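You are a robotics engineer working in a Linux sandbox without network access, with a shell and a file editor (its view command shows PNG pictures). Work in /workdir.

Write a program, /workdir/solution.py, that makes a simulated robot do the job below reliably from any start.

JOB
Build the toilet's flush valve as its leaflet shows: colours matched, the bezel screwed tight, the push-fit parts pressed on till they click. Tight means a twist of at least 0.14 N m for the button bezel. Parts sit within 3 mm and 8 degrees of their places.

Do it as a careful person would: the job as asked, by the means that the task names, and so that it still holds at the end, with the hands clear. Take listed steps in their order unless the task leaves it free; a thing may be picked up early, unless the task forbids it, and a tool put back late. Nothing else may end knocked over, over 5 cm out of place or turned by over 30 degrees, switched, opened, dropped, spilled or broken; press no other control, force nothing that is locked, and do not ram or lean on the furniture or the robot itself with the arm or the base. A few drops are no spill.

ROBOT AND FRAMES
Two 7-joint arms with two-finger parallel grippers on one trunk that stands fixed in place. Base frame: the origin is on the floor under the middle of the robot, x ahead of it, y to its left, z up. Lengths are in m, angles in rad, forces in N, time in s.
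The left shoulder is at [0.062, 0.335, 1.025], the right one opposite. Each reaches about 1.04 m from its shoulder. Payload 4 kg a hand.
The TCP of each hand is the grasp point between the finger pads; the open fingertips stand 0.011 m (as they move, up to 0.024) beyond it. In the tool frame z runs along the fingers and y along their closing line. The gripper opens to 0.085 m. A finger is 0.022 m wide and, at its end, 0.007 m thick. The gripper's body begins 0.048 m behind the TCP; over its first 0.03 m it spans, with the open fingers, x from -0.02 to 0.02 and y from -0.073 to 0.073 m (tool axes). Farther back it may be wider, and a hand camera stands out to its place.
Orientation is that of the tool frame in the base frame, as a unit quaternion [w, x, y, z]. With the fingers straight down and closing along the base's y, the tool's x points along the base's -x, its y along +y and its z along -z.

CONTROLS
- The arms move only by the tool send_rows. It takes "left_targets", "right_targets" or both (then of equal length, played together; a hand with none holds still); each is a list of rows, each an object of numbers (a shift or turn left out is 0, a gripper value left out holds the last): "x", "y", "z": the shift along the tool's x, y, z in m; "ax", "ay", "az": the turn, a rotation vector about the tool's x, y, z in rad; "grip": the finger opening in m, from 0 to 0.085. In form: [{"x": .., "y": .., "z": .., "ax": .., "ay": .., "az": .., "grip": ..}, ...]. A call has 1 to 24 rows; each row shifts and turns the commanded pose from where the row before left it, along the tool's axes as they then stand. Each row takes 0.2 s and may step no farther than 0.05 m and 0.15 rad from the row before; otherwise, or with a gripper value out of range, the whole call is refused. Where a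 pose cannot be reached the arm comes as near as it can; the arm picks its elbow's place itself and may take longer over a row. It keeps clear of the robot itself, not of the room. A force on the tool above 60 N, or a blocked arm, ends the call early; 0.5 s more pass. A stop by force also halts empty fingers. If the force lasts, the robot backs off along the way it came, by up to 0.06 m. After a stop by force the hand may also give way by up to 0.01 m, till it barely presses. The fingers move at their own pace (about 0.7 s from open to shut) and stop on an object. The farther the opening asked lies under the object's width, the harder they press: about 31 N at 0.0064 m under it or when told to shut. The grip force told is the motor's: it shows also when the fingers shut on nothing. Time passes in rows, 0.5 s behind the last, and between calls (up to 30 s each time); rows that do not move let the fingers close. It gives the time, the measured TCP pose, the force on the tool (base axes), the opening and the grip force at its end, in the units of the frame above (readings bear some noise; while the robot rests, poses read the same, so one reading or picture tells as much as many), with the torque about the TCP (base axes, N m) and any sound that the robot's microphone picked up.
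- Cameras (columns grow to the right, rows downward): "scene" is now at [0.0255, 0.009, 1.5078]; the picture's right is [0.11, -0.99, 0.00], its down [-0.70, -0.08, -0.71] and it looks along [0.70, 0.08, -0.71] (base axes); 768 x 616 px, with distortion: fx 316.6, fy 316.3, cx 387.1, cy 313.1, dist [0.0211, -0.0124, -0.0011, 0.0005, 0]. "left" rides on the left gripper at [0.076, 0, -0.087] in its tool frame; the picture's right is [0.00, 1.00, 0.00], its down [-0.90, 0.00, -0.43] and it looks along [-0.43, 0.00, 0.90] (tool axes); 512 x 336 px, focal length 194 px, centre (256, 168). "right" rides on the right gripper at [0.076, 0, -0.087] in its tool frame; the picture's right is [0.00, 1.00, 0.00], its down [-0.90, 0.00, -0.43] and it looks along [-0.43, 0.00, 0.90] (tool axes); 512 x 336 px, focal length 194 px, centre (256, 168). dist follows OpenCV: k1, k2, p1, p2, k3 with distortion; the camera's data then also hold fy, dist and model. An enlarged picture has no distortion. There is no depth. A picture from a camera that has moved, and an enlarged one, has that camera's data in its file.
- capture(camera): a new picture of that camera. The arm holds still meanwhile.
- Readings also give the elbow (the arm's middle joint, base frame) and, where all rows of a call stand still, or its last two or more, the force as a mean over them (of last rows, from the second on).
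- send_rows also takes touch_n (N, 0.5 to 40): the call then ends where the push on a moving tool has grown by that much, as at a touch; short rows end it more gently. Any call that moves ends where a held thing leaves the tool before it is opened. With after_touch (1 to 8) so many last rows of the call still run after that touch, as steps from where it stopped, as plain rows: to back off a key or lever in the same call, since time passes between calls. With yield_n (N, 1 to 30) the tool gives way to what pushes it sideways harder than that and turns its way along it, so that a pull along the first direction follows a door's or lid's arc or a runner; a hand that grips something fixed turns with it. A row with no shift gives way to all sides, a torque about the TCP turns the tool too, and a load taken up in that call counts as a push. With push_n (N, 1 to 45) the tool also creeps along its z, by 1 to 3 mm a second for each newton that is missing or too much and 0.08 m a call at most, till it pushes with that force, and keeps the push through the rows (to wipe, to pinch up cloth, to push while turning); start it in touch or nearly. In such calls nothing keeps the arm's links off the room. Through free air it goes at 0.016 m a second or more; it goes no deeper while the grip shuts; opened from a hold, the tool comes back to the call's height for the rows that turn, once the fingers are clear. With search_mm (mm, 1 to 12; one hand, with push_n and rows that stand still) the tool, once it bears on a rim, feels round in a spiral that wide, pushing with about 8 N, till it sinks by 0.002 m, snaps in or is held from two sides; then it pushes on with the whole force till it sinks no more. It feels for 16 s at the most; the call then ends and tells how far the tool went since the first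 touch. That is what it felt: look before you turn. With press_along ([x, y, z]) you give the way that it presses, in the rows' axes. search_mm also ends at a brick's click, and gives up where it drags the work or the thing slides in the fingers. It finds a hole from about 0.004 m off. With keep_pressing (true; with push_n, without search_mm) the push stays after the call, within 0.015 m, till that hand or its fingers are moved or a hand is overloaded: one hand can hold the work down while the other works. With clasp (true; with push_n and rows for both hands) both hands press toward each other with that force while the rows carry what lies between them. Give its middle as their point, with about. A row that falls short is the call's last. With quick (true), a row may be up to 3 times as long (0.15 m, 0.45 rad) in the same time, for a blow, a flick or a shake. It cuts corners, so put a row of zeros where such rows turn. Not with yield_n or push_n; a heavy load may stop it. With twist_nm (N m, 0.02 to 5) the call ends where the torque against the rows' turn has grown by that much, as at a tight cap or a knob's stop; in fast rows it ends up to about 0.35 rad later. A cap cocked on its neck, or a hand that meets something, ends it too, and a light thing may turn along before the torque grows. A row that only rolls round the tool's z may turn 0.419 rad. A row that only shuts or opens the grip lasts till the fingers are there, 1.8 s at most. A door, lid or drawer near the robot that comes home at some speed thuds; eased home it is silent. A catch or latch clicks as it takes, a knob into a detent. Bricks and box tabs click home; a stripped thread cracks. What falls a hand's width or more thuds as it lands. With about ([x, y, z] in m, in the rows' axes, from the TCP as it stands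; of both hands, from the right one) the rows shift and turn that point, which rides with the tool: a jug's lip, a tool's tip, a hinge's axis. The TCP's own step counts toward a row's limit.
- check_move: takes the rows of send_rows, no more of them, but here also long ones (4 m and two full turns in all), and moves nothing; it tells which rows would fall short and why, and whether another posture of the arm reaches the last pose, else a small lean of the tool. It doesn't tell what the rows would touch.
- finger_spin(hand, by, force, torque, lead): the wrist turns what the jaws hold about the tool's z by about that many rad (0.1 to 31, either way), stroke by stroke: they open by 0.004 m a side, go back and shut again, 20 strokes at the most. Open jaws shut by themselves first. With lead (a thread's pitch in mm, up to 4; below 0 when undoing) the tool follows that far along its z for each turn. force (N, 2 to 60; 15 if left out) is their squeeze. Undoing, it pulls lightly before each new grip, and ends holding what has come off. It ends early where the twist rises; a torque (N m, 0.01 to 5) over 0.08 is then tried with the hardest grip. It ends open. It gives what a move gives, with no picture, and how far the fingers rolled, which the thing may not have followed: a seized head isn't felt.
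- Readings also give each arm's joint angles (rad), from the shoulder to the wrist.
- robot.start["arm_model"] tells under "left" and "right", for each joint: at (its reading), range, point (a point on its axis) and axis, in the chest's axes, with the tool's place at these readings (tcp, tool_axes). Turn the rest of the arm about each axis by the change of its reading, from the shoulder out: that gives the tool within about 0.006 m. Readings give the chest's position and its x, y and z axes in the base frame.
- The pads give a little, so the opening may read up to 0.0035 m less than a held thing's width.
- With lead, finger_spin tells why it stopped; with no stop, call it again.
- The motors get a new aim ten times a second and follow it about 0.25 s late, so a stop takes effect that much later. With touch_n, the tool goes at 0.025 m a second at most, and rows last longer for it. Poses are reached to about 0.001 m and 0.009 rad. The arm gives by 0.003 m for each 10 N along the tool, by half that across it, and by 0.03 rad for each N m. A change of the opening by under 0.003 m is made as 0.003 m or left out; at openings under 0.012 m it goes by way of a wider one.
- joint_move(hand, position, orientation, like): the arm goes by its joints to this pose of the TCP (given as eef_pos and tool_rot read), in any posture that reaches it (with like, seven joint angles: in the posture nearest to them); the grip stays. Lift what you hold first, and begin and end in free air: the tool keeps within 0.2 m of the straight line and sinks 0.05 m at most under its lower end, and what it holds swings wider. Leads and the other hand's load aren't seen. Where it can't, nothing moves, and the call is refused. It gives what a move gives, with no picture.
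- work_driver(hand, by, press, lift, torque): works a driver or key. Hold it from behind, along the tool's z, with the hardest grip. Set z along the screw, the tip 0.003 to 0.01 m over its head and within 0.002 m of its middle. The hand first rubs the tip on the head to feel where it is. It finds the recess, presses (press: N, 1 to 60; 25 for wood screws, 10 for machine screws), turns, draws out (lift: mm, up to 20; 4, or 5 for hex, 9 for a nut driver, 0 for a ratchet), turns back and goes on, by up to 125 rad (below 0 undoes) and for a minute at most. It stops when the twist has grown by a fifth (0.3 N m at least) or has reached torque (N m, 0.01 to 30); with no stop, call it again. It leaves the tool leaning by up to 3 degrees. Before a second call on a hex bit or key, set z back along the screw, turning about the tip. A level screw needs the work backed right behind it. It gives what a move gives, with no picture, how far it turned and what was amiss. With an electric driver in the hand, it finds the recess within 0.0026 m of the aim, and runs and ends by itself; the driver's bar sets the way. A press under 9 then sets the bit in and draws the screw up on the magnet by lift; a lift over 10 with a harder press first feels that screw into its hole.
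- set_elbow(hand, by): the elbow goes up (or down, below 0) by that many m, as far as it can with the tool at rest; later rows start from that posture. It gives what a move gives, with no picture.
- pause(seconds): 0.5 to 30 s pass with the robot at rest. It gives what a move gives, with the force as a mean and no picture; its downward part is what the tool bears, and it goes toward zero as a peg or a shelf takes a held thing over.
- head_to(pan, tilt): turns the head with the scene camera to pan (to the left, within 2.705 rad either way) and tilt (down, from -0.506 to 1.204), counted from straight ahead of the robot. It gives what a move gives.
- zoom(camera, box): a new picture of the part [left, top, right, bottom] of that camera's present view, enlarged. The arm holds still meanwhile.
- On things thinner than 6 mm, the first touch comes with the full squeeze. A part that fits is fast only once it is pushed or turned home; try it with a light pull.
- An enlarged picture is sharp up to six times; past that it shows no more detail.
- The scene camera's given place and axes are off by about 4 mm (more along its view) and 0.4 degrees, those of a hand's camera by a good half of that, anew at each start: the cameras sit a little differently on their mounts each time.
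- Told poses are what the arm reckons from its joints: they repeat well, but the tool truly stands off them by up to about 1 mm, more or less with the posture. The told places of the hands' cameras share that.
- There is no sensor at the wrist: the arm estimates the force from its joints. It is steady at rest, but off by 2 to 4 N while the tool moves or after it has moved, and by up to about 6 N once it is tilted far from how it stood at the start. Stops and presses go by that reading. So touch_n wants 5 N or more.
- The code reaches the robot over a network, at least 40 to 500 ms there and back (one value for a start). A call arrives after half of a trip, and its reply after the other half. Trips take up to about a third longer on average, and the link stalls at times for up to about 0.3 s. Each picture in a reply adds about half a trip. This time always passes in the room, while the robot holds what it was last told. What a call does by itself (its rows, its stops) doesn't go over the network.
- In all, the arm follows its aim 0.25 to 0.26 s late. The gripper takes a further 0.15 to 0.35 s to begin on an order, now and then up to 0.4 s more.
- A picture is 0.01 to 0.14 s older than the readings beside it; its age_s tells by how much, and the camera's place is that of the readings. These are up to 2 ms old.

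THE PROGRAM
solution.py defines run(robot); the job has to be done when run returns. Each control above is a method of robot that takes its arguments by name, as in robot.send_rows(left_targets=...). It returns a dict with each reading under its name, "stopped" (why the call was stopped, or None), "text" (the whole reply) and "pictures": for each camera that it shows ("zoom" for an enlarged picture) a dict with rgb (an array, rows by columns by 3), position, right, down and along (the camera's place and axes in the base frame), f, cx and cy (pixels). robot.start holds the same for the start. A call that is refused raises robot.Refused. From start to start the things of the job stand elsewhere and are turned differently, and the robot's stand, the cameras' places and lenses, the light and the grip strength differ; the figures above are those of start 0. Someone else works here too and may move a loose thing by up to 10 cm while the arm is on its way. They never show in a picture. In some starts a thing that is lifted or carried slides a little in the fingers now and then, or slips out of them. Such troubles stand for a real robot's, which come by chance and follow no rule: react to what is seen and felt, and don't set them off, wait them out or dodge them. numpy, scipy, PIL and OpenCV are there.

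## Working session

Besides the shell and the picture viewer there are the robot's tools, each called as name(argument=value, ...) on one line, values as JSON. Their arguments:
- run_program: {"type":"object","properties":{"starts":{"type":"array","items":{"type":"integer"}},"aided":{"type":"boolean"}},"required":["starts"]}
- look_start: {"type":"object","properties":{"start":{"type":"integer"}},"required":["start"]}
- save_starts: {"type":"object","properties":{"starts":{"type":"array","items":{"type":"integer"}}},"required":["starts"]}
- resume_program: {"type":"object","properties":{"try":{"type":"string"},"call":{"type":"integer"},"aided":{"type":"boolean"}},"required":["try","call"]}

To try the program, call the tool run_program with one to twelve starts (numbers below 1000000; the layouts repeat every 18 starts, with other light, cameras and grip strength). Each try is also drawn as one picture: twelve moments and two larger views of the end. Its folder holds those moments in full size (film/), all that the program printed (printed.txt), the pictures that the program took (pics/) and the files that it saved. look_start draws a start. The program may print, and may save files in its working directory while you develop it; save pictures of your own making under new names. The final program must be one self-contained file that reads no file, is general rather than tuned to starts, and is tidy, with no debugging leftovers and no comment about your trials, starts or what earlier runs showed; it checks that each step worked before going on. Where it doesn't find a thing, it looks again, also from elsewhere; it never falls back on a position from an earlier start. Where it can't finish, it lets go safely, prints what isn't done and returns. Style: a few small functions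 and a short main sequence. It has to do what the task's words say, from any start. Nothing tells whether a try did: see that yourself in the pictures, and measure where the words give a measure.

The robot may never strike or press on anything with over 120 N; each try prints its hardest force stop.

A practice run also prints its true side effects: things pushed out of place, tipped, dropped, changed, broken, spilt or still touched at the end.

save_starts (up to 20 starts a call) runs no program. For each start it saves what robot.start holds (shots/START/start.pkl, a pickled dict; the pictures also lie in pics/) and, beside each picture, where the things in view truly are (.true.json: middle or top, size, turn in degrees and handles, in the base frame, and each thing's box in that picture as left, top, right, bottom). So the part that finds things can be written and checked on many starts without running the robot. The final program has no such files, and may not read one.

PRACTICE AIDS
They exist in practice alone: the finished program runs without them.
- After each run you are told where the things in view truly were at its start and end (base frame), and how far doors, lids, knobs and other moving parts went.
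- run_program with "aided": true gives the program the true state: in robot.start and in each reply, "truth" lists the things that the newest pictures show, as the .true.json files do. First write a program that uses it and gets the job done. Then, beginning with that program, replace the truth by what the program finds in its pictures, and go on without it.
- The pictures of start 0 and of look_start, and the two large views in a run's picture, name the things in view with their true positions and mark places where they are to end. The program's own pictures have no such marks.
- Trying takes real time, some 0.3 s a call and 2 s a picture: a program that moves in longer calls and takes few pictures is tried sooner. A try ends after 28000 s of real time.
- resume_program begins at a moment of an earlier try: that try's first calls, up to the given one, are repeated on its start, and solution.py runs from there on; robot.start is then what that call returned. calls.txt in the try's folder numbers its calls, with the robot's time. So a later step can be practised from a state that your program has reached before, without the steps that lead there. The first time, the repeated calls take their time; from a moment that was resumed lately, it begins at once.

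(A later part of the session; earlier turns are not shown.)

```bash
cd /workdir; cat dev/p/25_survey.py dev/p/27_find.py dev/p/30_hand.py
```

```text
# -------------------------------------------------------------------------------------- survey

class Survey:
    """Views laid over each other on level planes, where an edge adds up only at its true height."""
    CELL, RISE, LOW, SHAPE = 1.5 * MM, 3 * MM, np.array([0.36, -0.66]), (350, 890)

    def __init__(self, views, screens=()):
        self.views, self.masks = views, [view.clear(screens) for view in views]

    @lru_cache(3)
    def layer(self, name):
        if name == "edges":
            return [cv2.GaussianBlur(view.level_grain(), (0, 0), 0.8) * 1.5 * mask[..., None]
                    for view, mask in zip(self.views, self.masks)]
        return [mask * view.colour(name) for view, mask in zip(self.views, self.masks)]

    def overlay(self, images, height):
        """The sum of one image for each view, on the plane at that height."""
        grid = np.array([[0, self.CELL, self.LOW[0]], [self.CELL, 0, self.LOW[1]], [0, 0, height], [0, 0, 1]])
        return sum(cv2.warpPerspective(image, view.lens @ np.linalg.inv(view.pose)[:3] @ grid, self.SHAPE[::-1],
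                                       flags=cv2.INTER_LINEAR | cv2.WARP_INVERSE_MAP)
                   for view, image in zip(self.views, images)).ravel()

    @lru_cache(24)
    def cover(self, level):
        return np.float16(self.overlay(self.masks, level * self.RISE) + 1)

    @lru_cache(120)
    def plane(self, name, level):
        """The mean of a layer on a level, in hundredths: a row of one or two channels for each cell."""
        total = self.overlay(self.layer(name), level * self.RISE).reshape(np.prod(self.SHAPE), -1)
        return np.int8(np.clip(100 * total / self.cover(level)[:, None], -127, 127))

    def counter(self):
        """Roughly the counter's height: a little under the plane on which the most edges add up."""
        levels = np.arange(0.7 // self.RISE, 0.96 // self.RISE, 2)
        sharpness = np.array([np.sum(np.hypot(*self.plane("edges", level).T / 100) ** 4) for level in levels])
        return np.average(levels, weights=(sharpness / sharpness.max()) ** 8) * self.RISE - 6 * MM

    def foreign(self, things, floor):
        """Spots on the counter that lack the colour which it has round these things."""
        around = np.concatenate([points[::9] for thing in things for points in thing.outlines(15 * MM)])
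        around[:, 2], odd = floor, []
        for view, mask in zip(self.views, self.masks):
            tint, seen = unit(view.image), view.holds(around) & (view.sample(mask, around[None])[0] > 0.5)
            usual = np.median(view.sample(tint, around[None])[0, seen], 0) if seen.any() else tint
            odd.append(mask * ramp(np.linalg.norm(tint - usual, axis=2), 0.06, 0.12))
        solid = np.uint8(self.overlay(odd, floor) > 0.65 * self.overlay(self.masks, floor) + 0.3)
        return self.places(np.flatnonzero(cv2.morphologyEx(solid.reshape(self.SHAPE), cv2.MORPH_OPEN, disc(2))))

    def gather(self, name, points, weights, cells):
        """The mean of a layer at these points, for the points moved to each of the cells."""
        pick = slice(None, None, len(points) // (60 if name == "edges" else 12) + 1)
        steps = np.rint(points[pick] / [self.CELL, self.CELL, self.RISE]).astype(int)
        return sum(np.float32(self.plane(name, level).take(cells + i * self.SHAPE[1] + j, 0, mode="wrap")).dot(weight)
                   for (i, j, level), weight in zip(steps, weights[pick])) / (100 * len(steps))

    def places(self, cells):
        i, j = np.divmod(cells, self.SHAPE[1])
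        return np.stack([self.LOW[0] + i * self.CELL, self.LOW[1] + j * self.CELL, 0 * i], -1)

    def cells(self, taken):
        """The cells that no round shape of these things covers."""
        free = np.ones(self.SHAPE, np.uint8)
        for thing in taken:
            for shape, points in zip(thing.shapes, thing.outlines(0)):
                if isinstance(shape, Turned):
                    outline = np.rint((points[:, 1::-1] - self.LOW[::-1]) / self.CELL).astype(int)
                    cv2.fillConvexPoly(free, cv2.convexHull(outline), 0)
        return np.flatnonzero(free)

    def sightings(self, thing, cells):
        """The two likeliest places, with scores, for a thing that is posed over the base's origin."""
        eye, scores = 9 * UP, np.ones(len(cells), np.float32)
        for name, points in sorted(thing.patches(eye, 4 * MM).items(), key=lambda item: len(item[1])):
            share = self.gather(name, points, np.ones((len(points), 1), np.float32), cells)
            cells, scores = cells[share > 0.2], (scores * np.minimum(share + 0.4, 1))[share > 0.2]
        points, along = thing.edges(eye)
        weights = grain_weights(along).conj()[:, None].view(np.float32)
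        scores, places = scores * self.gather("edges", points, weights, cells), self.places(cells)
        for _ in range(2 if len(cells) else 0):
            best = scores.argmax()
            yield scores[best], thing.at(shifted(thing.pose, places[best]))
            scores[np.linalg.norm(places - places[best], axis=1) < 12 * MM] = -1

    def best_views(self, thing, count=6):
        cloud = thing.cloud(8 * MM)
        views = [view for view in self.views if view.holds(cloud).mean() > 0.7]
        return sorted(views, key=lambda view: np.linalg.norm(view.eye - cloud.mean(0)))[:count]

    def find(self, guesses, spans, taken=()):
        """The best sighting of any of the guesses, fitted to the views, and its likeness."""
        cells, tried, found = self.cells(taken), [], [(0, None)]
        sightings = [sighting for guess in guesses for sighting in self.sightings(guess, cells)]
        for _, thing in sorted(sightings, key=lambda sighting: -sighting[0]):
            alike = [other for other in tried if np.linalg.norm(other.middle - thing.middle) < 15 * MM]
            if len(tried) < 7 and len(alike) < 3 and all(thing.apart(other) > 8 * MM for other in alike):
                views = self.best_views(thing)
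                if len(views) > 1:
                    tried.append(thing)
                    thing = locate(thing, views, spans, taken)
                    found.append((likeness(thing, views, taken), thing))
        return max(found, key=first)

    def find_standing(self, shapes, floor, yaws, rise):
        guesses = [Thing(shapes, frame(UP * floor, turn(UP * yaw))) for yaw in np.radians(yaws)]
        likely, thing = self.find(guesses, [4, 4, rise, 0, 0, 4])
        if likely < 0.05:
            raise Trouble("the jig and the trays are not all to be seen")
        return thing

    def find_part(self, name, floor, taken):
        """Looks for a part upright first, then on its side or upside down. Gives its likeness and the part."""
        headings, spin, best = np.arange(0, 360, 10), 10 * (name == "head"), (0, None)
        upright = [(way, 0, rise) for way in (headings if spin else [0]) for rise in (1, 4, 8, 13, 18)]
        lying = [(way, 90, rise) for way in headings for rise in (2, 8, 15)]
        inverted = [(0, 180, rise) for rise in (1, 4, 8, 15)]
        askew = [(way, lean, 2) for way in headings for lean in (30, 60, 75, 105, 120)]
        for poses, turns, credit in (upright, [0, 0, spin], 1.15), (lying, [9, 9, 9], 1), \
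                (inverted, [0, 0, 0], 0.9), (askew, [9, 9, 9], 0.9):
            guesses = [resting(SHAPES[name], turn(UP * np.radians(way)) @ turn([0, np.radians(lean), 0]),
                               floor + rise * MM) for way, lean, rise in poses]
            likely, part = self.find(guesses, [3, 3, 4, *turns], taken)
            best = max(best, (likely * credit, part), key=first)
            if best[0] > 0.5:
                break
        return best

    def right_way_round(self, name, part):
        """Settles which end is the top, where the outline does not tell."""
        if name == "cage" and tilt(part.pose) > 1:
            views = self.best_views(part)
            return max(part, part.flipped(), key=lambda way: likeness(Thing(CAGE_WINDOWS, way.pose), views, [part]))
        return part.flipped() if name in EITHER_WAY_UP and part.pose[:3, 2] @ [-0.5, 0, 1] < 0 else part


def resting(shapes, axes, floor):
    thing = Thing(shapes, frame(axes=axes))
    return thing.at(shifted(thing.pose, UP * (floor - thing.cloud().min(0)[2]) - thing.middle * [1, 1, 0]))


# ------------------------------------------------------------------------------------ the hand

def fingertip(opening):
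    """How far the fingertips stand beyond the TCP."""
    return np.sqrt(0.0568 ** 2 - (opening / 2 - 0.00544) ** 2) - 0.032


def hand_blocks(opening):
    """The hand at that opening, in the tool frame."""
    y, z = opening / 2 / MM, fingertip(opening) / MM
    middle = (y + 25 + 62) / 2
    finger = [((-11, y, z - 38), (11, y + 7.5, z)), ((-8, y + 7, z - 44), (8, y + 13.5, z - 6)),
              ((-14, y, z - 52), (14, y + 20, z - 36)), ((-14, y + 15, z - 60), (14, max(y + 33, middle - 6), z - 41)),
              ((-14, y + 19, z - 76), (14, max(y + 31, middle + 7), z - 56)), ((-14, 30, z - 103), (14, 70, z - 74)),
              ((-19, min(y + 1, y / 2 + 8), z - 70), (19, y + 13, z - 52))]
    mirrored = [((x0, -y1, z0), (x1, -y0, z1)) for (x0, y0, z0), (x1, y1, z1) in finger]
    body = [((-19, -32, -102), (19, 32, -48)), ((-38, -24, -200), (38, 24, -100)), ((-26, -38, -200), (26, 38, -100)),
            ((-53, -18, -121), (-30, 18, -81)), ((60, -14, -120), (100, 14, -90)), ((30, -47, -167), (81, 47, -135)),
            ((-45, -45, -360), (45, 45, -200))]
    return [Block(None, *corners) for corners in finger + mirrored + body]


def hand_cloud(width, opening):
    """Points on the hand, all the way from that opening till it grips that width."""
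    pads = [block.skin(4 * MM)[0] for block in hand_blocks(width)[0:14:7]]
    rest = [block.skin(5 * MM if block.high[2] > -0.02 else 11 * MM) for block in hand_blocks(opening)]
    grown = [points + out * 3 * MM * (points[:, 2:] < -0.025) for points, out in rest]
    return np.concatenate(pads + grown).astype(np.float32)


@dataclass
class Grasp:
    """The tool's pose in a part's frame, the width that it grips and how poor a hold that is."""
    tool: np.ndarray
    width: float
    flaw: float


@cache
def grasps(name):
    """All sound ways to hold a part, with the closing line across its axis."""
    body, found = Thing(SHAPES[name], frame()).cloud(2 * MM), []
    for rank, (bottom, top, width) in enumerate(GRIPS[name]):
        tip, blocks = fingertip(width * MM), hand_blocks((width + 2) * MM)
        band = np.outer(np.arange(bottom + 0.25, top, 0.5) * MM, UP)
        for lean in np.arange(-2.4, 2.41, 0.15):
            corner = np.clip(-np.sin(lean) / 0.55, -1, 1)
            heights = np.linspace(bottom - 2, top - 3, 7) + 5 * (abs(lean) > 1.6)
            on_pad = [(8 * corner, 2), (7 * corner, 4.5), (0, 9), (-7 * corner, 2.5)]
            for (x, back), height in itertools.product(on_pad, heights):
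                tool = frame(UP * height * MM - aim(0, lean) @ [x * MM, 0, tip - back * MM], aim(0, lean))
                x, _, z = local(tool, band).T
                depth = np.min([11 * MM - abs(x), tip - z, z - tip + 34 * MM], 0)
                held = 0.5 * ramp(depth, 0, 3 * MM).sum()
                inside = local(tool, body)
                inside = np.concatenate([inside, inside[inside[:, 2] < -0.01] - 5 * MM * UP])
                if held >= 3.5 and not any(block.holds(inside).any() for block in blocks):
                    found.append(Grasp(tool, width * MM, 3 * rank + 6 * max(0, 1 - held / min(top - bottom, 16)) ** 2))
    return found
```

```bash
cd /workdir; cat dev/p/40_arm.py dev/p/50_terrain.py
```

```text
# ------------------------------------------------------------------------------------- the arm

class Link:
    """Calls the robot and listens: clicks counts the parts heard to go home, less those heard to come off."""

    def __init__(self, robot):
        self.robot, self.clicks = robot, 0

    def __call__(self, control, **arguments):
        try:
            reply = getattr(self.robot, control)(**arguments)
        except self.robot.Refused as refusal:
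            raise Trouble(f"the robot refused a call: {refusal}") from refusal
        for sound in re.findall("snap|click|pop", " ".join(re.findall("heard:.*", reply["text"]))):
            self.clicks += -1 if sound == "pop" else 1
        return reply


class Arm:
    """One arm with its gripper and camera."""
    UPPER, LOWER, WRIST = 0.4208, 0.3143, 0.3095
    POSTURE = [-0.25, -0.4, 0.2, 1.88, -0.15, 1.2, 0.48]  # at rest, with the elbow up

    def __init__(self, link, side):
        self.link, self.side, self.sign = link, side, 1 if side == "left" else -1
        self.shoulder = np.array([0.062, 0.335 * self.sign, 1.025])
        self.reply, self.mount = link("pause", seconds=0.5), np.eye(4)
        self.load, self.width = None, 0.0  # the held part in the tool's frame, and its width
        whole = View(link("capture", camera=side)["pictures"][side], self.mount, None)
        self.camera, self.lens, self.size = np.linalg.inv(self.pose) @ whole.told, whole.lens, whole.size
        self.rest = self.with_eye_at([0.36, 0.42 * self.sign, 1.28], aim(0, 0.5))

    def read(self, name):
        return np.array(self.reply[f"{self.side}_{name}"])

    @property
    def pose(self):
        return frame(self.read("eef_pos"), Rotation.from_quat(np.roll(self.read("tool_rot"), -1)).as_matrix())

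    @property
    def opening(self):
        return float(np.clip(self.read("width"), 0, 0.085))

    @property
    def held(self):
        return self.load.at(self.pose @ self.load.pose)

    def cloud(self):
        """Points on the hand and its load, in the tool's frame."""
        load = [self.load.cloud(3 * MM)] if self.load else []
        return np.concatenate([hand_cloud(self.opening, self.opening), *load], dtype=np.float32)

    def wrist(self, poses):
        return poses[..., :3, 3] - self.WRIST * poses[..., :3, 2] - self.shoulder

    def strain(self, poses):
        """How near each pose is to the arm's limits: 0 in comfort, over 1 out of reach."""
        shape, poses = poses.shape[:-2], poses.reshape(-1, 4, 4)
        wrist = self.wrist(poses)
        far = np.linalg.norm(wrist, axis=-1)
        fold = np.clip((far ** 2 + self.LOWER ** 2 - self.UPPER ** 2) / (2 * far * self.LOWER), -1, 1)
        slope = np.arccos(wrist[:, 2] / far) + np.arccos(fold)
        tool = turn(np.outer(slope, [0, -1, 0])) @ turn(np.outer(-heading(wrist), UP)) @ poses[:, :3, :3]
        swing, bend, roll = heading(tool[:, :, 2]), np.arccos(tool[:, 2, 2].clip(-1, 1)), heading(tool[:, 2] * [1, -1, 0])
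        twist = wrap(heading(poses[:, :3, 1] @ turn(-UP * np.pi / 2)) - heading(wrist))
        return np.max([(far - 0.64) / 0.06, (0.38 - far) / 0.06, (bend - 1.7) / 0.25, (0.6 - bend) / 0.3,
                       (abs(swing) - 1.2) / 0.8, (np.maximum(abs(roll), abs(twist)) - 2.1) / 0.7, 0 * far], 0).reshape(shape)

    def in_reach(self, pose):
        """The pose, shifted level toward or from the shoulder as far as it takes to reach it."""
        wrist = self.wrist(pose)
        near, far = np.sqrt(np.maximum(np.array([0.35, 0.695]) ** 2 - wrist[2] ** 2, 0))
        wrist[2] = 0
        return shifted(pose, unit(wrist) * np.clip(np.linalg.norm(wrist), near, far) - wrist)

    def way(self, goals, step):
        """Poses in short steps from the present one through the goals, the wrist unwinding on the way."""
        poses = [self.pose, *goals]
        stops = np.array([[*pose[:3, 3], *aim_angles(pose[:3, :3])] for pose in poses])
        unwound = heading(self.wrist(np.array(poses)))
        unwound[0] -= self.sign * self.read("joint angles")[6]
        stops[:, 3] = unwound + wrap(stops[:, 3] - unwound)
        way = [stops[0]]
        for here, there in zip(stops, stops[1:]):
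            count = max(np.linalg.norm((there - here)[:3]) / step, np.abs(there - here)[3:].sum() / 0.14)
            way.extend(np.linspace(here, there, int(count) + 2)[1:])
        return np.array([frame(stop[:3], aim(*stop[3:])) for stop in way])

    def send(self, rows, **options):
        """Plays rows; tells whether they ran to their end."""
        for start in range(0, len(rows), 24):
            self.reply = self.link("send_rows", **{f"{self.side}_targets": rows[start:start + 24]}, **options)
            if self.reply["stopped"]:
                return False
        return True

    def follow(self, poses, **options):
        steps = np.linalg.inv(poses[:-1]) @ poses[1:]
        steps = np.hstack([steps[:, :3, 3], Rotation.from_matrix(steps[:, :3, :3]).as_rotvec()])
        return self.send([dict(zip(("x", "y", "z", "ax", "ay", "az"), step)) for step in steps.tolist()], **options)

    def move(self, *goals, step=0.04, **options):
        return self.follow(self.way(goals, step), **options)

    def go(self, *goals, step=0.04):
        arrived = self.move(*goals, step=min(step, 0.025) if self.load else step)
        self.check_grip()
        if not arrived or np.linalg.norm((self.pose - goals[-1])[:3, 3]) > 12 * MM:
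            raise Trouble(f"the {self.side} arm did not get there: {self.reply['stopped'] or 'out of reach'}")

    def lower(self, goal, force=6.0):
        """Sinks gently to the goal or to a touch; gives how far over the goal it ends."""
        self.move(raised(goal, min(12 * MM, self.pose[2, 3] - goal[2, 3])), goal, step=3 * MM, touch_n=force)
        return self.pose[2, 3] - goal[2, 3]

    def press(self, force):
        """Pushes straight down with that force, and eases off again."""
        goal = raised(self.pose, -(force + 8) * MM)
        if self.move(goal, step=2 * MM, touch_n=force):
            self.move(raised(self.pose, self.pose[2, 3] - goal[2, 3]))

    def unwind(self):
        """At rest: brings the elbow back up, since it drifts sideways as the arm works."""
        if np.abs(self.read("joint angles") - self.POSTURE).max() > 0.25:
            with suppress(Trouble):
                self.reply = self.link("joint_move", hand=self.side, position=self.read("eef_pos").tolist(),
                                       orientation=self.read("tool_rot").tolist(), like=self.POSTURE)

    def grip(self, opening):
        self.send([{"grip": float(np.clip(opening, 0, 0.085))}])

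    def close_on(self, part, width):
        self.grip(width - 8 * MM)
        self.load, self.width = part.at(np.linalg.inv(self.pose) @ part.pose), width
        self.check_grip()

    def check_grip(self):
        if self.load and not -4.5 * MM < self.opening - self.width < 3 * MM:
            self.load = None
            raise Trouble("the fingers do not hold it")

    def let_go(self):
        self.grip(self.width + PLAY)
        self.load = None

    def with_eye_at(self, eye, axes):
        return frame(eye - axes @ self.camera[:3, 3], axes)

    def vantage(self, target, distance, spin, slant):
        """A comfortable pose that shows target; the hand is spun, and slants outward about as much as asked."""
        out = heading(target - self.shoulder)
        slants = np.linspace(-0.3, 0.9, 25)
        poses = np.array([self.with_eye_at(target - distance * axes @ [-0.17, 0, 0.985], axes) for axes in
                          turn(np.outer(slants, [np.sin(out), -np.cos(out), 0])) @ aim(out + spin, 0)])
        return poses[np.argmin(abs(slants - slant) + 3 * self.strain(poses))]

    def zoom(self, middle, height):
        self.reply = self.link("pause", seconds=0.5)
        half = self.size / 2 * np.clip(height / self.size[1], 1 / 6, 1)
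        middle = np.clip(middle, half, self.size - half)
        picture = self.link("zoom", camera=self.side, box=[*map(float, middle - half), *map(float, middle + half)])
        return View(picture["pictures"]["zoom"], self.mount, Thing(hand_blocks(self.opening), self.pose))

    def look(self, points, margin=10 * MM):
        """An enlarged picture of these points."""
        points = local(self.pose @ self.camera, points) @ self.lens.T
        depths = np.maximum(points[:, 2:], 0.05)
        pixels, margin = points[:, :2] / depths, margin * self.lens[0, 0] / depths
        low, high = np.clip([(pixels - margin).min(0), (pixels + margin).max(0)], 0, self.size)
        return self.zoom((low + high) / 2, max((high - low) / self.size) * self.size[1])

    def see_load(self, view):
        """Measures how the load sits between the pads: it may have slid or swung."""
        axis, across = self.held.pose[:3, 2], self.pose[:3, 1]
        about = frame(self.pose[:3, 3], np.transpose([unit(np.cross(across, axis)), across, axis]))
        about = shifted(about, self.pose[:3, 2] * (fingertip(self.opening) - 9 * MM))
        slides = [(0, z) for z in (0, 3, 6, -3, -6, -9, -12)] + [(x, z) for x in (-7, -3, 3, 7) for z in (0, -4)]
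        guesses = [self.held.moved(np.array([x, 0, z, 0, 0, 0]) * MM, about) for x, z in slides]
        pads = Thing(hand_blocks(self.opening - 2 * MM)[0:14:7], self.pose)
        likely, held = best_fit(guesses, view, [2, 2, 1.5, 1, 12, 8 * (len(self.load.shapes) > 2)], [pads], about)
        if likely < 0.15:
            raise Trouble("it does not show between the fingers")
        self.load = held.at(np.linalg.inv(self.pose) @ held.pose)

    def overview(self):
        """A wide picture of what lies beyond the fingers."""
        return self.zoom(self.size * [0.5, 0], 0.59 * self.size[1])


# ------------------------------------------------------------------------------------ planning

class Terrain:
    """How high things stand at each spot of a millimetre grid, and how near it is to things of unknown height."""
    LOW, SHAPE = np.array([0.15, -0.75], np.float32), (850, 1500)
    MARGINS = [(1, 0.5), (2.5, 1.5), (6, 2.5), (12, 4)]  # sideways and upward, mm
    WEIGHTS = np.array([10, 1.5, 0.8, 0.5])

    def __init__(self, floor, unknown, things):
        self.floor, points = floor, np.concatenate([thing.cloud(0.9 * MM) for thing in things])
        self.ground = np.float32(floor + 35 * MM * (unknown.ravel() > 12))
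        np.maximum.at(self.ground, self.cells(points), np.float32(points[:, 2]))
        self.maps = np.stack([*(cv2.dilate(self.ground.reshape(self.SHAPE), disc(sideways)) + upward * MM
                                for sideways, upward in self.MARGINS), unknown], -1).reshape(-1, 5)

    @classmethod
    def cells(cls, points):
        i, j = (np.clip(((points[..., k] - cls.LOW[k]) / MM).astype(np.int32), 0, cls.SHAPE[k] - 1) for k in (0, 1))
        return i * cls.SHAPE[1] + j

    @classmethod
    def room(cls, free):
        """How far (mm) each spot is from the nearest that is not free."""
        return cv2.distanceTransform(np.uint8(free).reshape(cls.SHAPE), cv2.DIST_L2, 3)

    @classmethod
    def unknown(cls, known, foreign):
        """How deep (mm) each spot lies in a margin round the foreign things, or well beyond the known ones."""
        bare, beyond = np.ones((2, *cls.SHAPE), np.uint8)
        bare.flat[cls.cells(foreign)] = 0
        spots = np.divmod(cls.cells(np.concatenate([known, known * [0, 1, 1]])), cls.SHAPE[1])
        cv2.fillConvexPoly(beyond, cv2.convexHull(np.transpose(spots[::-1])), 0)
        beyond[:cls.cells(known).min() // cls.SHAPE[1]] = 0
        return np.maximum(cls.room(cls.room(bare) < 13), np.clip(cls.room(beyond) / 8 - 7, 0, 12))

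    def depths(self, poses, cloud):
        """For each pose of a cloud: how far it dips under each margin and, last, into the unknown."""
        found = []
        for batch in np.array_split(np.float32(poses), len(poses) // 50 + 1):
            points = cloud @ batch[:, :3, :3].transpose(0, 2, 1) + batch[:, None, :3, 3]
            *heights, unknown = np.moveaxis(self.maps.take(self.cells(points), 0), -1, 0)
            dips = [height - points[..., 2] for height in heights] + [unknown * (points[..., 2] < self.floor + 0.3)]
            found.append(np.transpose([dip.max(1) for dip in dips]))
        return np.concatenate(found)

    def crowding(self, poses, cloud):
        """For each pose of a cloud: 0 when well clear of everything, about 2 for a near miss, over 10 for a hit."""
        depths = self.depths(poses, cloud)
        return (ramp(depths[:, :4], 0, MM) @ self.WEIGHTS + np.maximum(depths[:, 0], 0) / MM
                + 6 * np.sqrt(depths[:, 4] / 12))

    def clear_over(self, poses, cloud):
        """The poses of a cloud, raised where it is not well over everything."""
        dips = self.depths(poses.reshape(-1, 4, 4), cloud)[:, 3].reshape(poses.shape[:-2])
        return raised(poses, np.maximum(dips + 8 * MM, 0))

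    def roomy_spots(self, tray):
        """The two spots on a tray's floor that lie farthest from everything, and from each other."""
        spots = carry(tray.pose, tray.shapes[0].skin(4 * MM)[0] * [1, 1, 0] + 4 * MM * UP)
        room = self.room(self.ground < spots[0, 2] + 3 * MM).flat[self.cells(spots)]
        best = spots[room.argmax()]
        return best, spots[np.minimum(room, np.linalg.norm(spots - best, axis=1) / (2 * MM)).argmax()]

    def settled(self, thing):
        """The thing at rest on what lies under it, if that is near."""
        cloud = thing.cloud(2 * MM)
        lowest = cloud[cloud[:, 2] < cloud[:, 2].min() + MM]
        drop = np.median(self.ground[self.cells(lowest)]) - cloud[:, 2].min()
        return thing.at(shifted(thing.pose, UP * drop * (-5 * MM < drop < 7 * MM)))


SPINS = np.array([frame(axes=turn(UP * angle)) for angle in np.radians(np.arange(0, 360, 10))])


@dataclass
class Plan:
    """An arm, a grasp, the tool's pose in the part's frame and, if it can't go straight to its seat, a stopover."""
    cost: float
    arm: Arm
    grasp: Grasp
    tool: np.ndarray
    stopover: np.ndarray


def efforts(arms, options, pose, terrain, rise):
    """The cost of holding a part at that pose and of lifting it by rise, for each arm, grasp and spin."""
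    tools = pose @ SPINS @ np.array([grasp.tool for grasp in options])[:, None]
    widths, slant = np.array([[grasp.width] for grasp in options]), np.arccos(-tools[..., 2, 2].clip(-1, 1))
    strain = np.array([np.maximum(arm.strain(tools), arm.strain(raised(tools, rise))) for arm in arms])
    sound = (strain < 1) & (slant < 1.3) & (abs(tools[..., 2, 1]) < 0.15)
    costs = np.where(sound, 4 * strain ** 2 + slant ** 4 + 0.5 * slant ** 2, np.inf)
    for width in np.unique(widths):
        chosen = sound.any(0) & (widths == width)
        costs[:, chosen] += terrain.crowding(tools[chosen], hand_cloud(width, width + PLAY))
    return costs + [[grasp.flaw / 2] for grasp in options]


def best_plan(arms, name, taking, putting, stopover=None):
    """The cheapest grasp for both ends of a carry. Only the head's turn about its axis matters."""
    costs = taking + (putting if name == "head" else putting.min(-1, keepdims=True))
    arm, grasp, spin = np.unravel_index(costs.argmin(), costs.shape)
    grasp = grasps(name)[grasp]
    return Plan(costs.min(), arms[arm], grasp, SPINS[spin] @ grasp.tool, stopover)
```

```bash
cd /workdir; cat dev/p/60_bench.py
```

```text
# ----------------------------------------------------------------------------------- the bench

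class Bench:
    """The arms and all that stands on the counter, as last seen."""

    def __init__(self, robot):
        self.link = Link(robot)
        self.arms = [Arm(self.link, side) for side in ("left", "right")]
        self.todo, self.built, self.loose, self.trays, self.missed = list(STEPS), {}, {}, [], []
        self.rows = itertools.cycle([(0.42, 0.45), (0.56, 0.3), (0.67, 0.35)])
        self.floor, self.unknown, self.mishaps = None, None, 0

    def whim(self, *shape):
        """Small extra costs that make each try after a mishap differ from the one before."""
        return np.random.default_rng(self.mishaps).random(shape) * min(self.mishaps / 2, 2)

    def things(self, *without):
        return [thing for thing in (*self.built.values(), *self.loose.values())
                if not any(thing is other for other in without)]

    def terrain(self, *without):
        return Terrain(self.floor, self.unknown, self.trays + self.things(*without))

    def seat(self, step):
        """The step's part at its place."""
        onto, jig = self.built[step.onto].pose, self.built["jig"].pose
        axes = jig[:3, :3] @ turn(UP * HEAD_LEAD * (step.part == "head"))
        return Thing(SHAPES[step.part], frame(carry(onto, np.array(step.seat) * MM), axes))

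    def head_offset(self):
        """How far anticlockwise the head stands on the jig."""
        return wrap(heading(self.built["head"].pose[:3, 0]) - heading(self.built["jig"].pose[:3, 0]))

    def valve(self):
        """The jig and all that is built on it, as one thing."""
        jig, *parts = self.built.values()
        shapes = [shape.placed(np.linalg.inv(jig.pose) @ part.pose) for part in parts for shape in part.shapes]
        return Thing(JIG + shapes, jig.pose)

    def fittings(self):
        """Points on what stands out of the jig's plate."""
        cloud = self.valve().cloud(8 * MM)
        return cloud[cloud[:, 2] > self.floor + 22 * MM]

    def see_jig(self, view, screens):
        """Measures where the jig has got to."""
        likely, valve = best_fit([self.valve()], view, [10, 10, 0, 0, 0, 5], [*screens, *self.loose.values()])
        if likely < 0.25:
            raise Trouble("the jig is not where it was seen")
        self.move_jig(valve.pose)

    def move_jig(self, pose):
        """Takes note of the jig's new pose; what is built on it goes along."""
        change = pose @ np.linalg.inv(self.built["jig"].pose)
        self.built = {name: thing.at(change @ thing.pose) for name, thing in self.built.items()}

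    def sweep(self):
        """Wide pictures of the whole counter. The hands stay high and end at rest. No sweep is like the last."""
        views = []
        for arm in self.arms:
            arm.grip(0.085)
            for y, (x, lean) in zip(np.arange(0.03, 0.52, 0.06), self.rows):
                arm.go(arm.with_eye_at([x, y * arm.sign, 1.27], aim(0, lean)))
                views.append(arm.overview())
            arm.go(arm.rest)
            arm.unwind()
            next(self.rows)
        return views

    def get_acquainted(self):
        """Finds the jig, calibrates both hand cameras on it and takes stock."""
        for arm in self.arms:
            arm.go(raised(arm.pose, max(1.17 - arm.pose[2, 3], 0)))
        for arm in self.arms[::-1]:
            arm.go(arm.rest)
            arm.unwind()
        views, fits = self.sweep(), []
        survey = Survey(views)
        jig = self.built["jig"] = survey.find_standing(JIG, survey.counter(), range(0, 360, 3), 6)
        self.floor = jig.pose[2, 3]
        for arm in self.arms:
            own = [view for view in views if view.mount is arm.mount and view.holds(jig.cloud()).mean() > 0.7]
            for stance in (0.35, -1.3, 0.55), (0.25, -0.8, 0.1), (0.25, 0.8, 0.1), (0.35, 1.3, 0.55), (0.35, 0, 0.9):
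                arm.go(arm.vantage(jig.middle, *stance))
                own.append(arm.look(self.fittings()))
            arm.go(arm.rest)
            arm.unwind()
            fits.append(calibrate(jig, own).pose)
        self.built["jig"] = jig.at(frame(np.mean(fits, 0)[:3, 3], turn(UP * heading(np.mean(fits, 0)[:3, 0]))))
        self.floor = self.built["jig"].pose[2, 3]
        self.take_stock(views)

    def find_jig_again(self, views):
        """Finds the jig, with all that is built on it, wherever it stands now."""
        valve = self.valve()
        yaws = np.degrees(heading(valve.pose[:3, 0])) + np.arange(-45, 46, 3)
        self.move_jig(Survey(views).find_standing(valve.shapes, self.floor, yaws, 0).pose)

    def take_stock(self, views):
        """Finds the trays and the loose parts in the views, and where foreign things stand."""
        survey, self.loose = Survey(views, self.built.values()), {}
        mirages = [one for one, other in itertools.combinations(self.missed, 2) if one.apart(other) < 10 * MM]
        self.trays = [survey.find_standing(shapes, self.floor, range(-90, 90, 3), 0) for shapes in TRAYS]
        wanted = [step for step in self.todo if step.name not in self.built]
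        for step in sorted(wanted, key=lambda step: -len(Thing(SHAPES[step.part], frame()).cloud())):
            likely, part = survey.find_part(step.part, self.floor, self.things() + mirages)
            if likely > 0.25:
                self.loose[step] = survey.right_way_round(step.part, part)
        known, standing = self.trays + self.things(), [*self.trays, self.built["jig"]]
        foreign = Survey(views, known).foreign(standing, self.floor)
        foreign = foreign[foreign[:, 0] > min(tray.cloud()[:, 0].min() for tray in self.trays)]
        self.unknown = Terrain.unknown(np.concatenate([thing.cloud() for thing in known]), foreign)
        bare = Terrain(self.floor, self.unknown, standing)
        self.loose = {step: bare.settled(part) for step, part in self.loose.items()}

    def plan(self, step):
        """The best way to carry a step's part to its seat, or first to a spot from where that is easier."""
        if step not in self.loose:
            raise Trouble("it is nowhere to be seen")
        name, part, terrain = step.part, self.loose[step], self.terrain(self.loose[step])
        seat = raised(self.seat(step).pose, step.slides * MM)
        putting = efforts(self.arms, grasps(name), seat, terrain, (step.mouth - step.slides + 30) * MM)
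        taking = efforts(self.arms, grasps(name), part.pose, terrain, 0.06) + self.whim(2, 1, len(SPINS))
        direct = best_plan(self.arms, name, taking, putting)
        plans = [(direct.cost, direct)]
        for stopover in self.stopovers(name, part, terrain) if direct.cost > 10 else ():
            there = efforts(self.arms, grasps(name), stopover, terrain, 0.06)
            plan = best_plan(self.arms, name, taking, there, stopover)
            plans.append((plan.cost + best_plan(self.arms, name, there, putting).cost / 2 + 2, plan))
        cost, plan = min(plans, key=first)
        if not np.isfinite(cost):
            raise Trouble("it is out of reach")
        return plan

    def stopovers(self, name, part, terrain):
        """Poses in which a part may be set down in a tray: standing if it has a foot, lying if it does not stand."""
        yaws = [turn(UP * yaw) for yaw in np.radians(np.arange(0, 360, 45))]
        standing = yaws if name == "head" else [] if "rod" in name else yaws[:1]
        lying = [] if standing and tilt(part.pose) < 0.5 else [yaw @ turn([0, np.pi / 2, 0]) for yaw in yaws]
        spots = itertools.chain(*map(terrain.roomy_spots, self.trays))
        return [shifted(resting(SHAPES[name], axes, 0).pose, spot) for spot in spots for axes in standing + lying]

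    def park(self, arm):
        if np.linalg.norm((arm.pose - arm.rest)[:3, 3]) > 0.02:
            self.cross(arm, arm.rest)
            arm.unwind()

    def travel(self, arm, goal):
        """Goes to a pose, the other hand being at rest."""
        self.park(next(other for other in self.arms if other is not arm))
        self.cross(arm, goal)

    def cross(self, arm, goal):
        """Goes to a pose by the lowest way that leads over everything."""
        terrain, cloud, routes = self.terrain(), arm.cloud(), []
        for rise in np.arange(0, 0.3, 0.02):
            height = max(arm.pose[2, 3], goal[2, 3]) + rise
            up, down = ([arm.in_reach(raised(pose, share * (height - pose[2, 3]))) for share in (0.4, 0.7, 1)]
                        for pose in (arm.pose, goal))
            stops = [*up, *down[::-1], goal]
            way = arm.way(stops, 0.01)
            level = raised(way[way[:, 2, 3] > height - 1e-4], -15 * MM)
            routes.append((terrain.crowding(way, cloud).max() + terrain.crowding(level, cloud).max()
                           + 4 * arm.strain(way).max() ** 2 + 8 * rise, stops))
        arm.go(*min(routes, key=first)[1])
```

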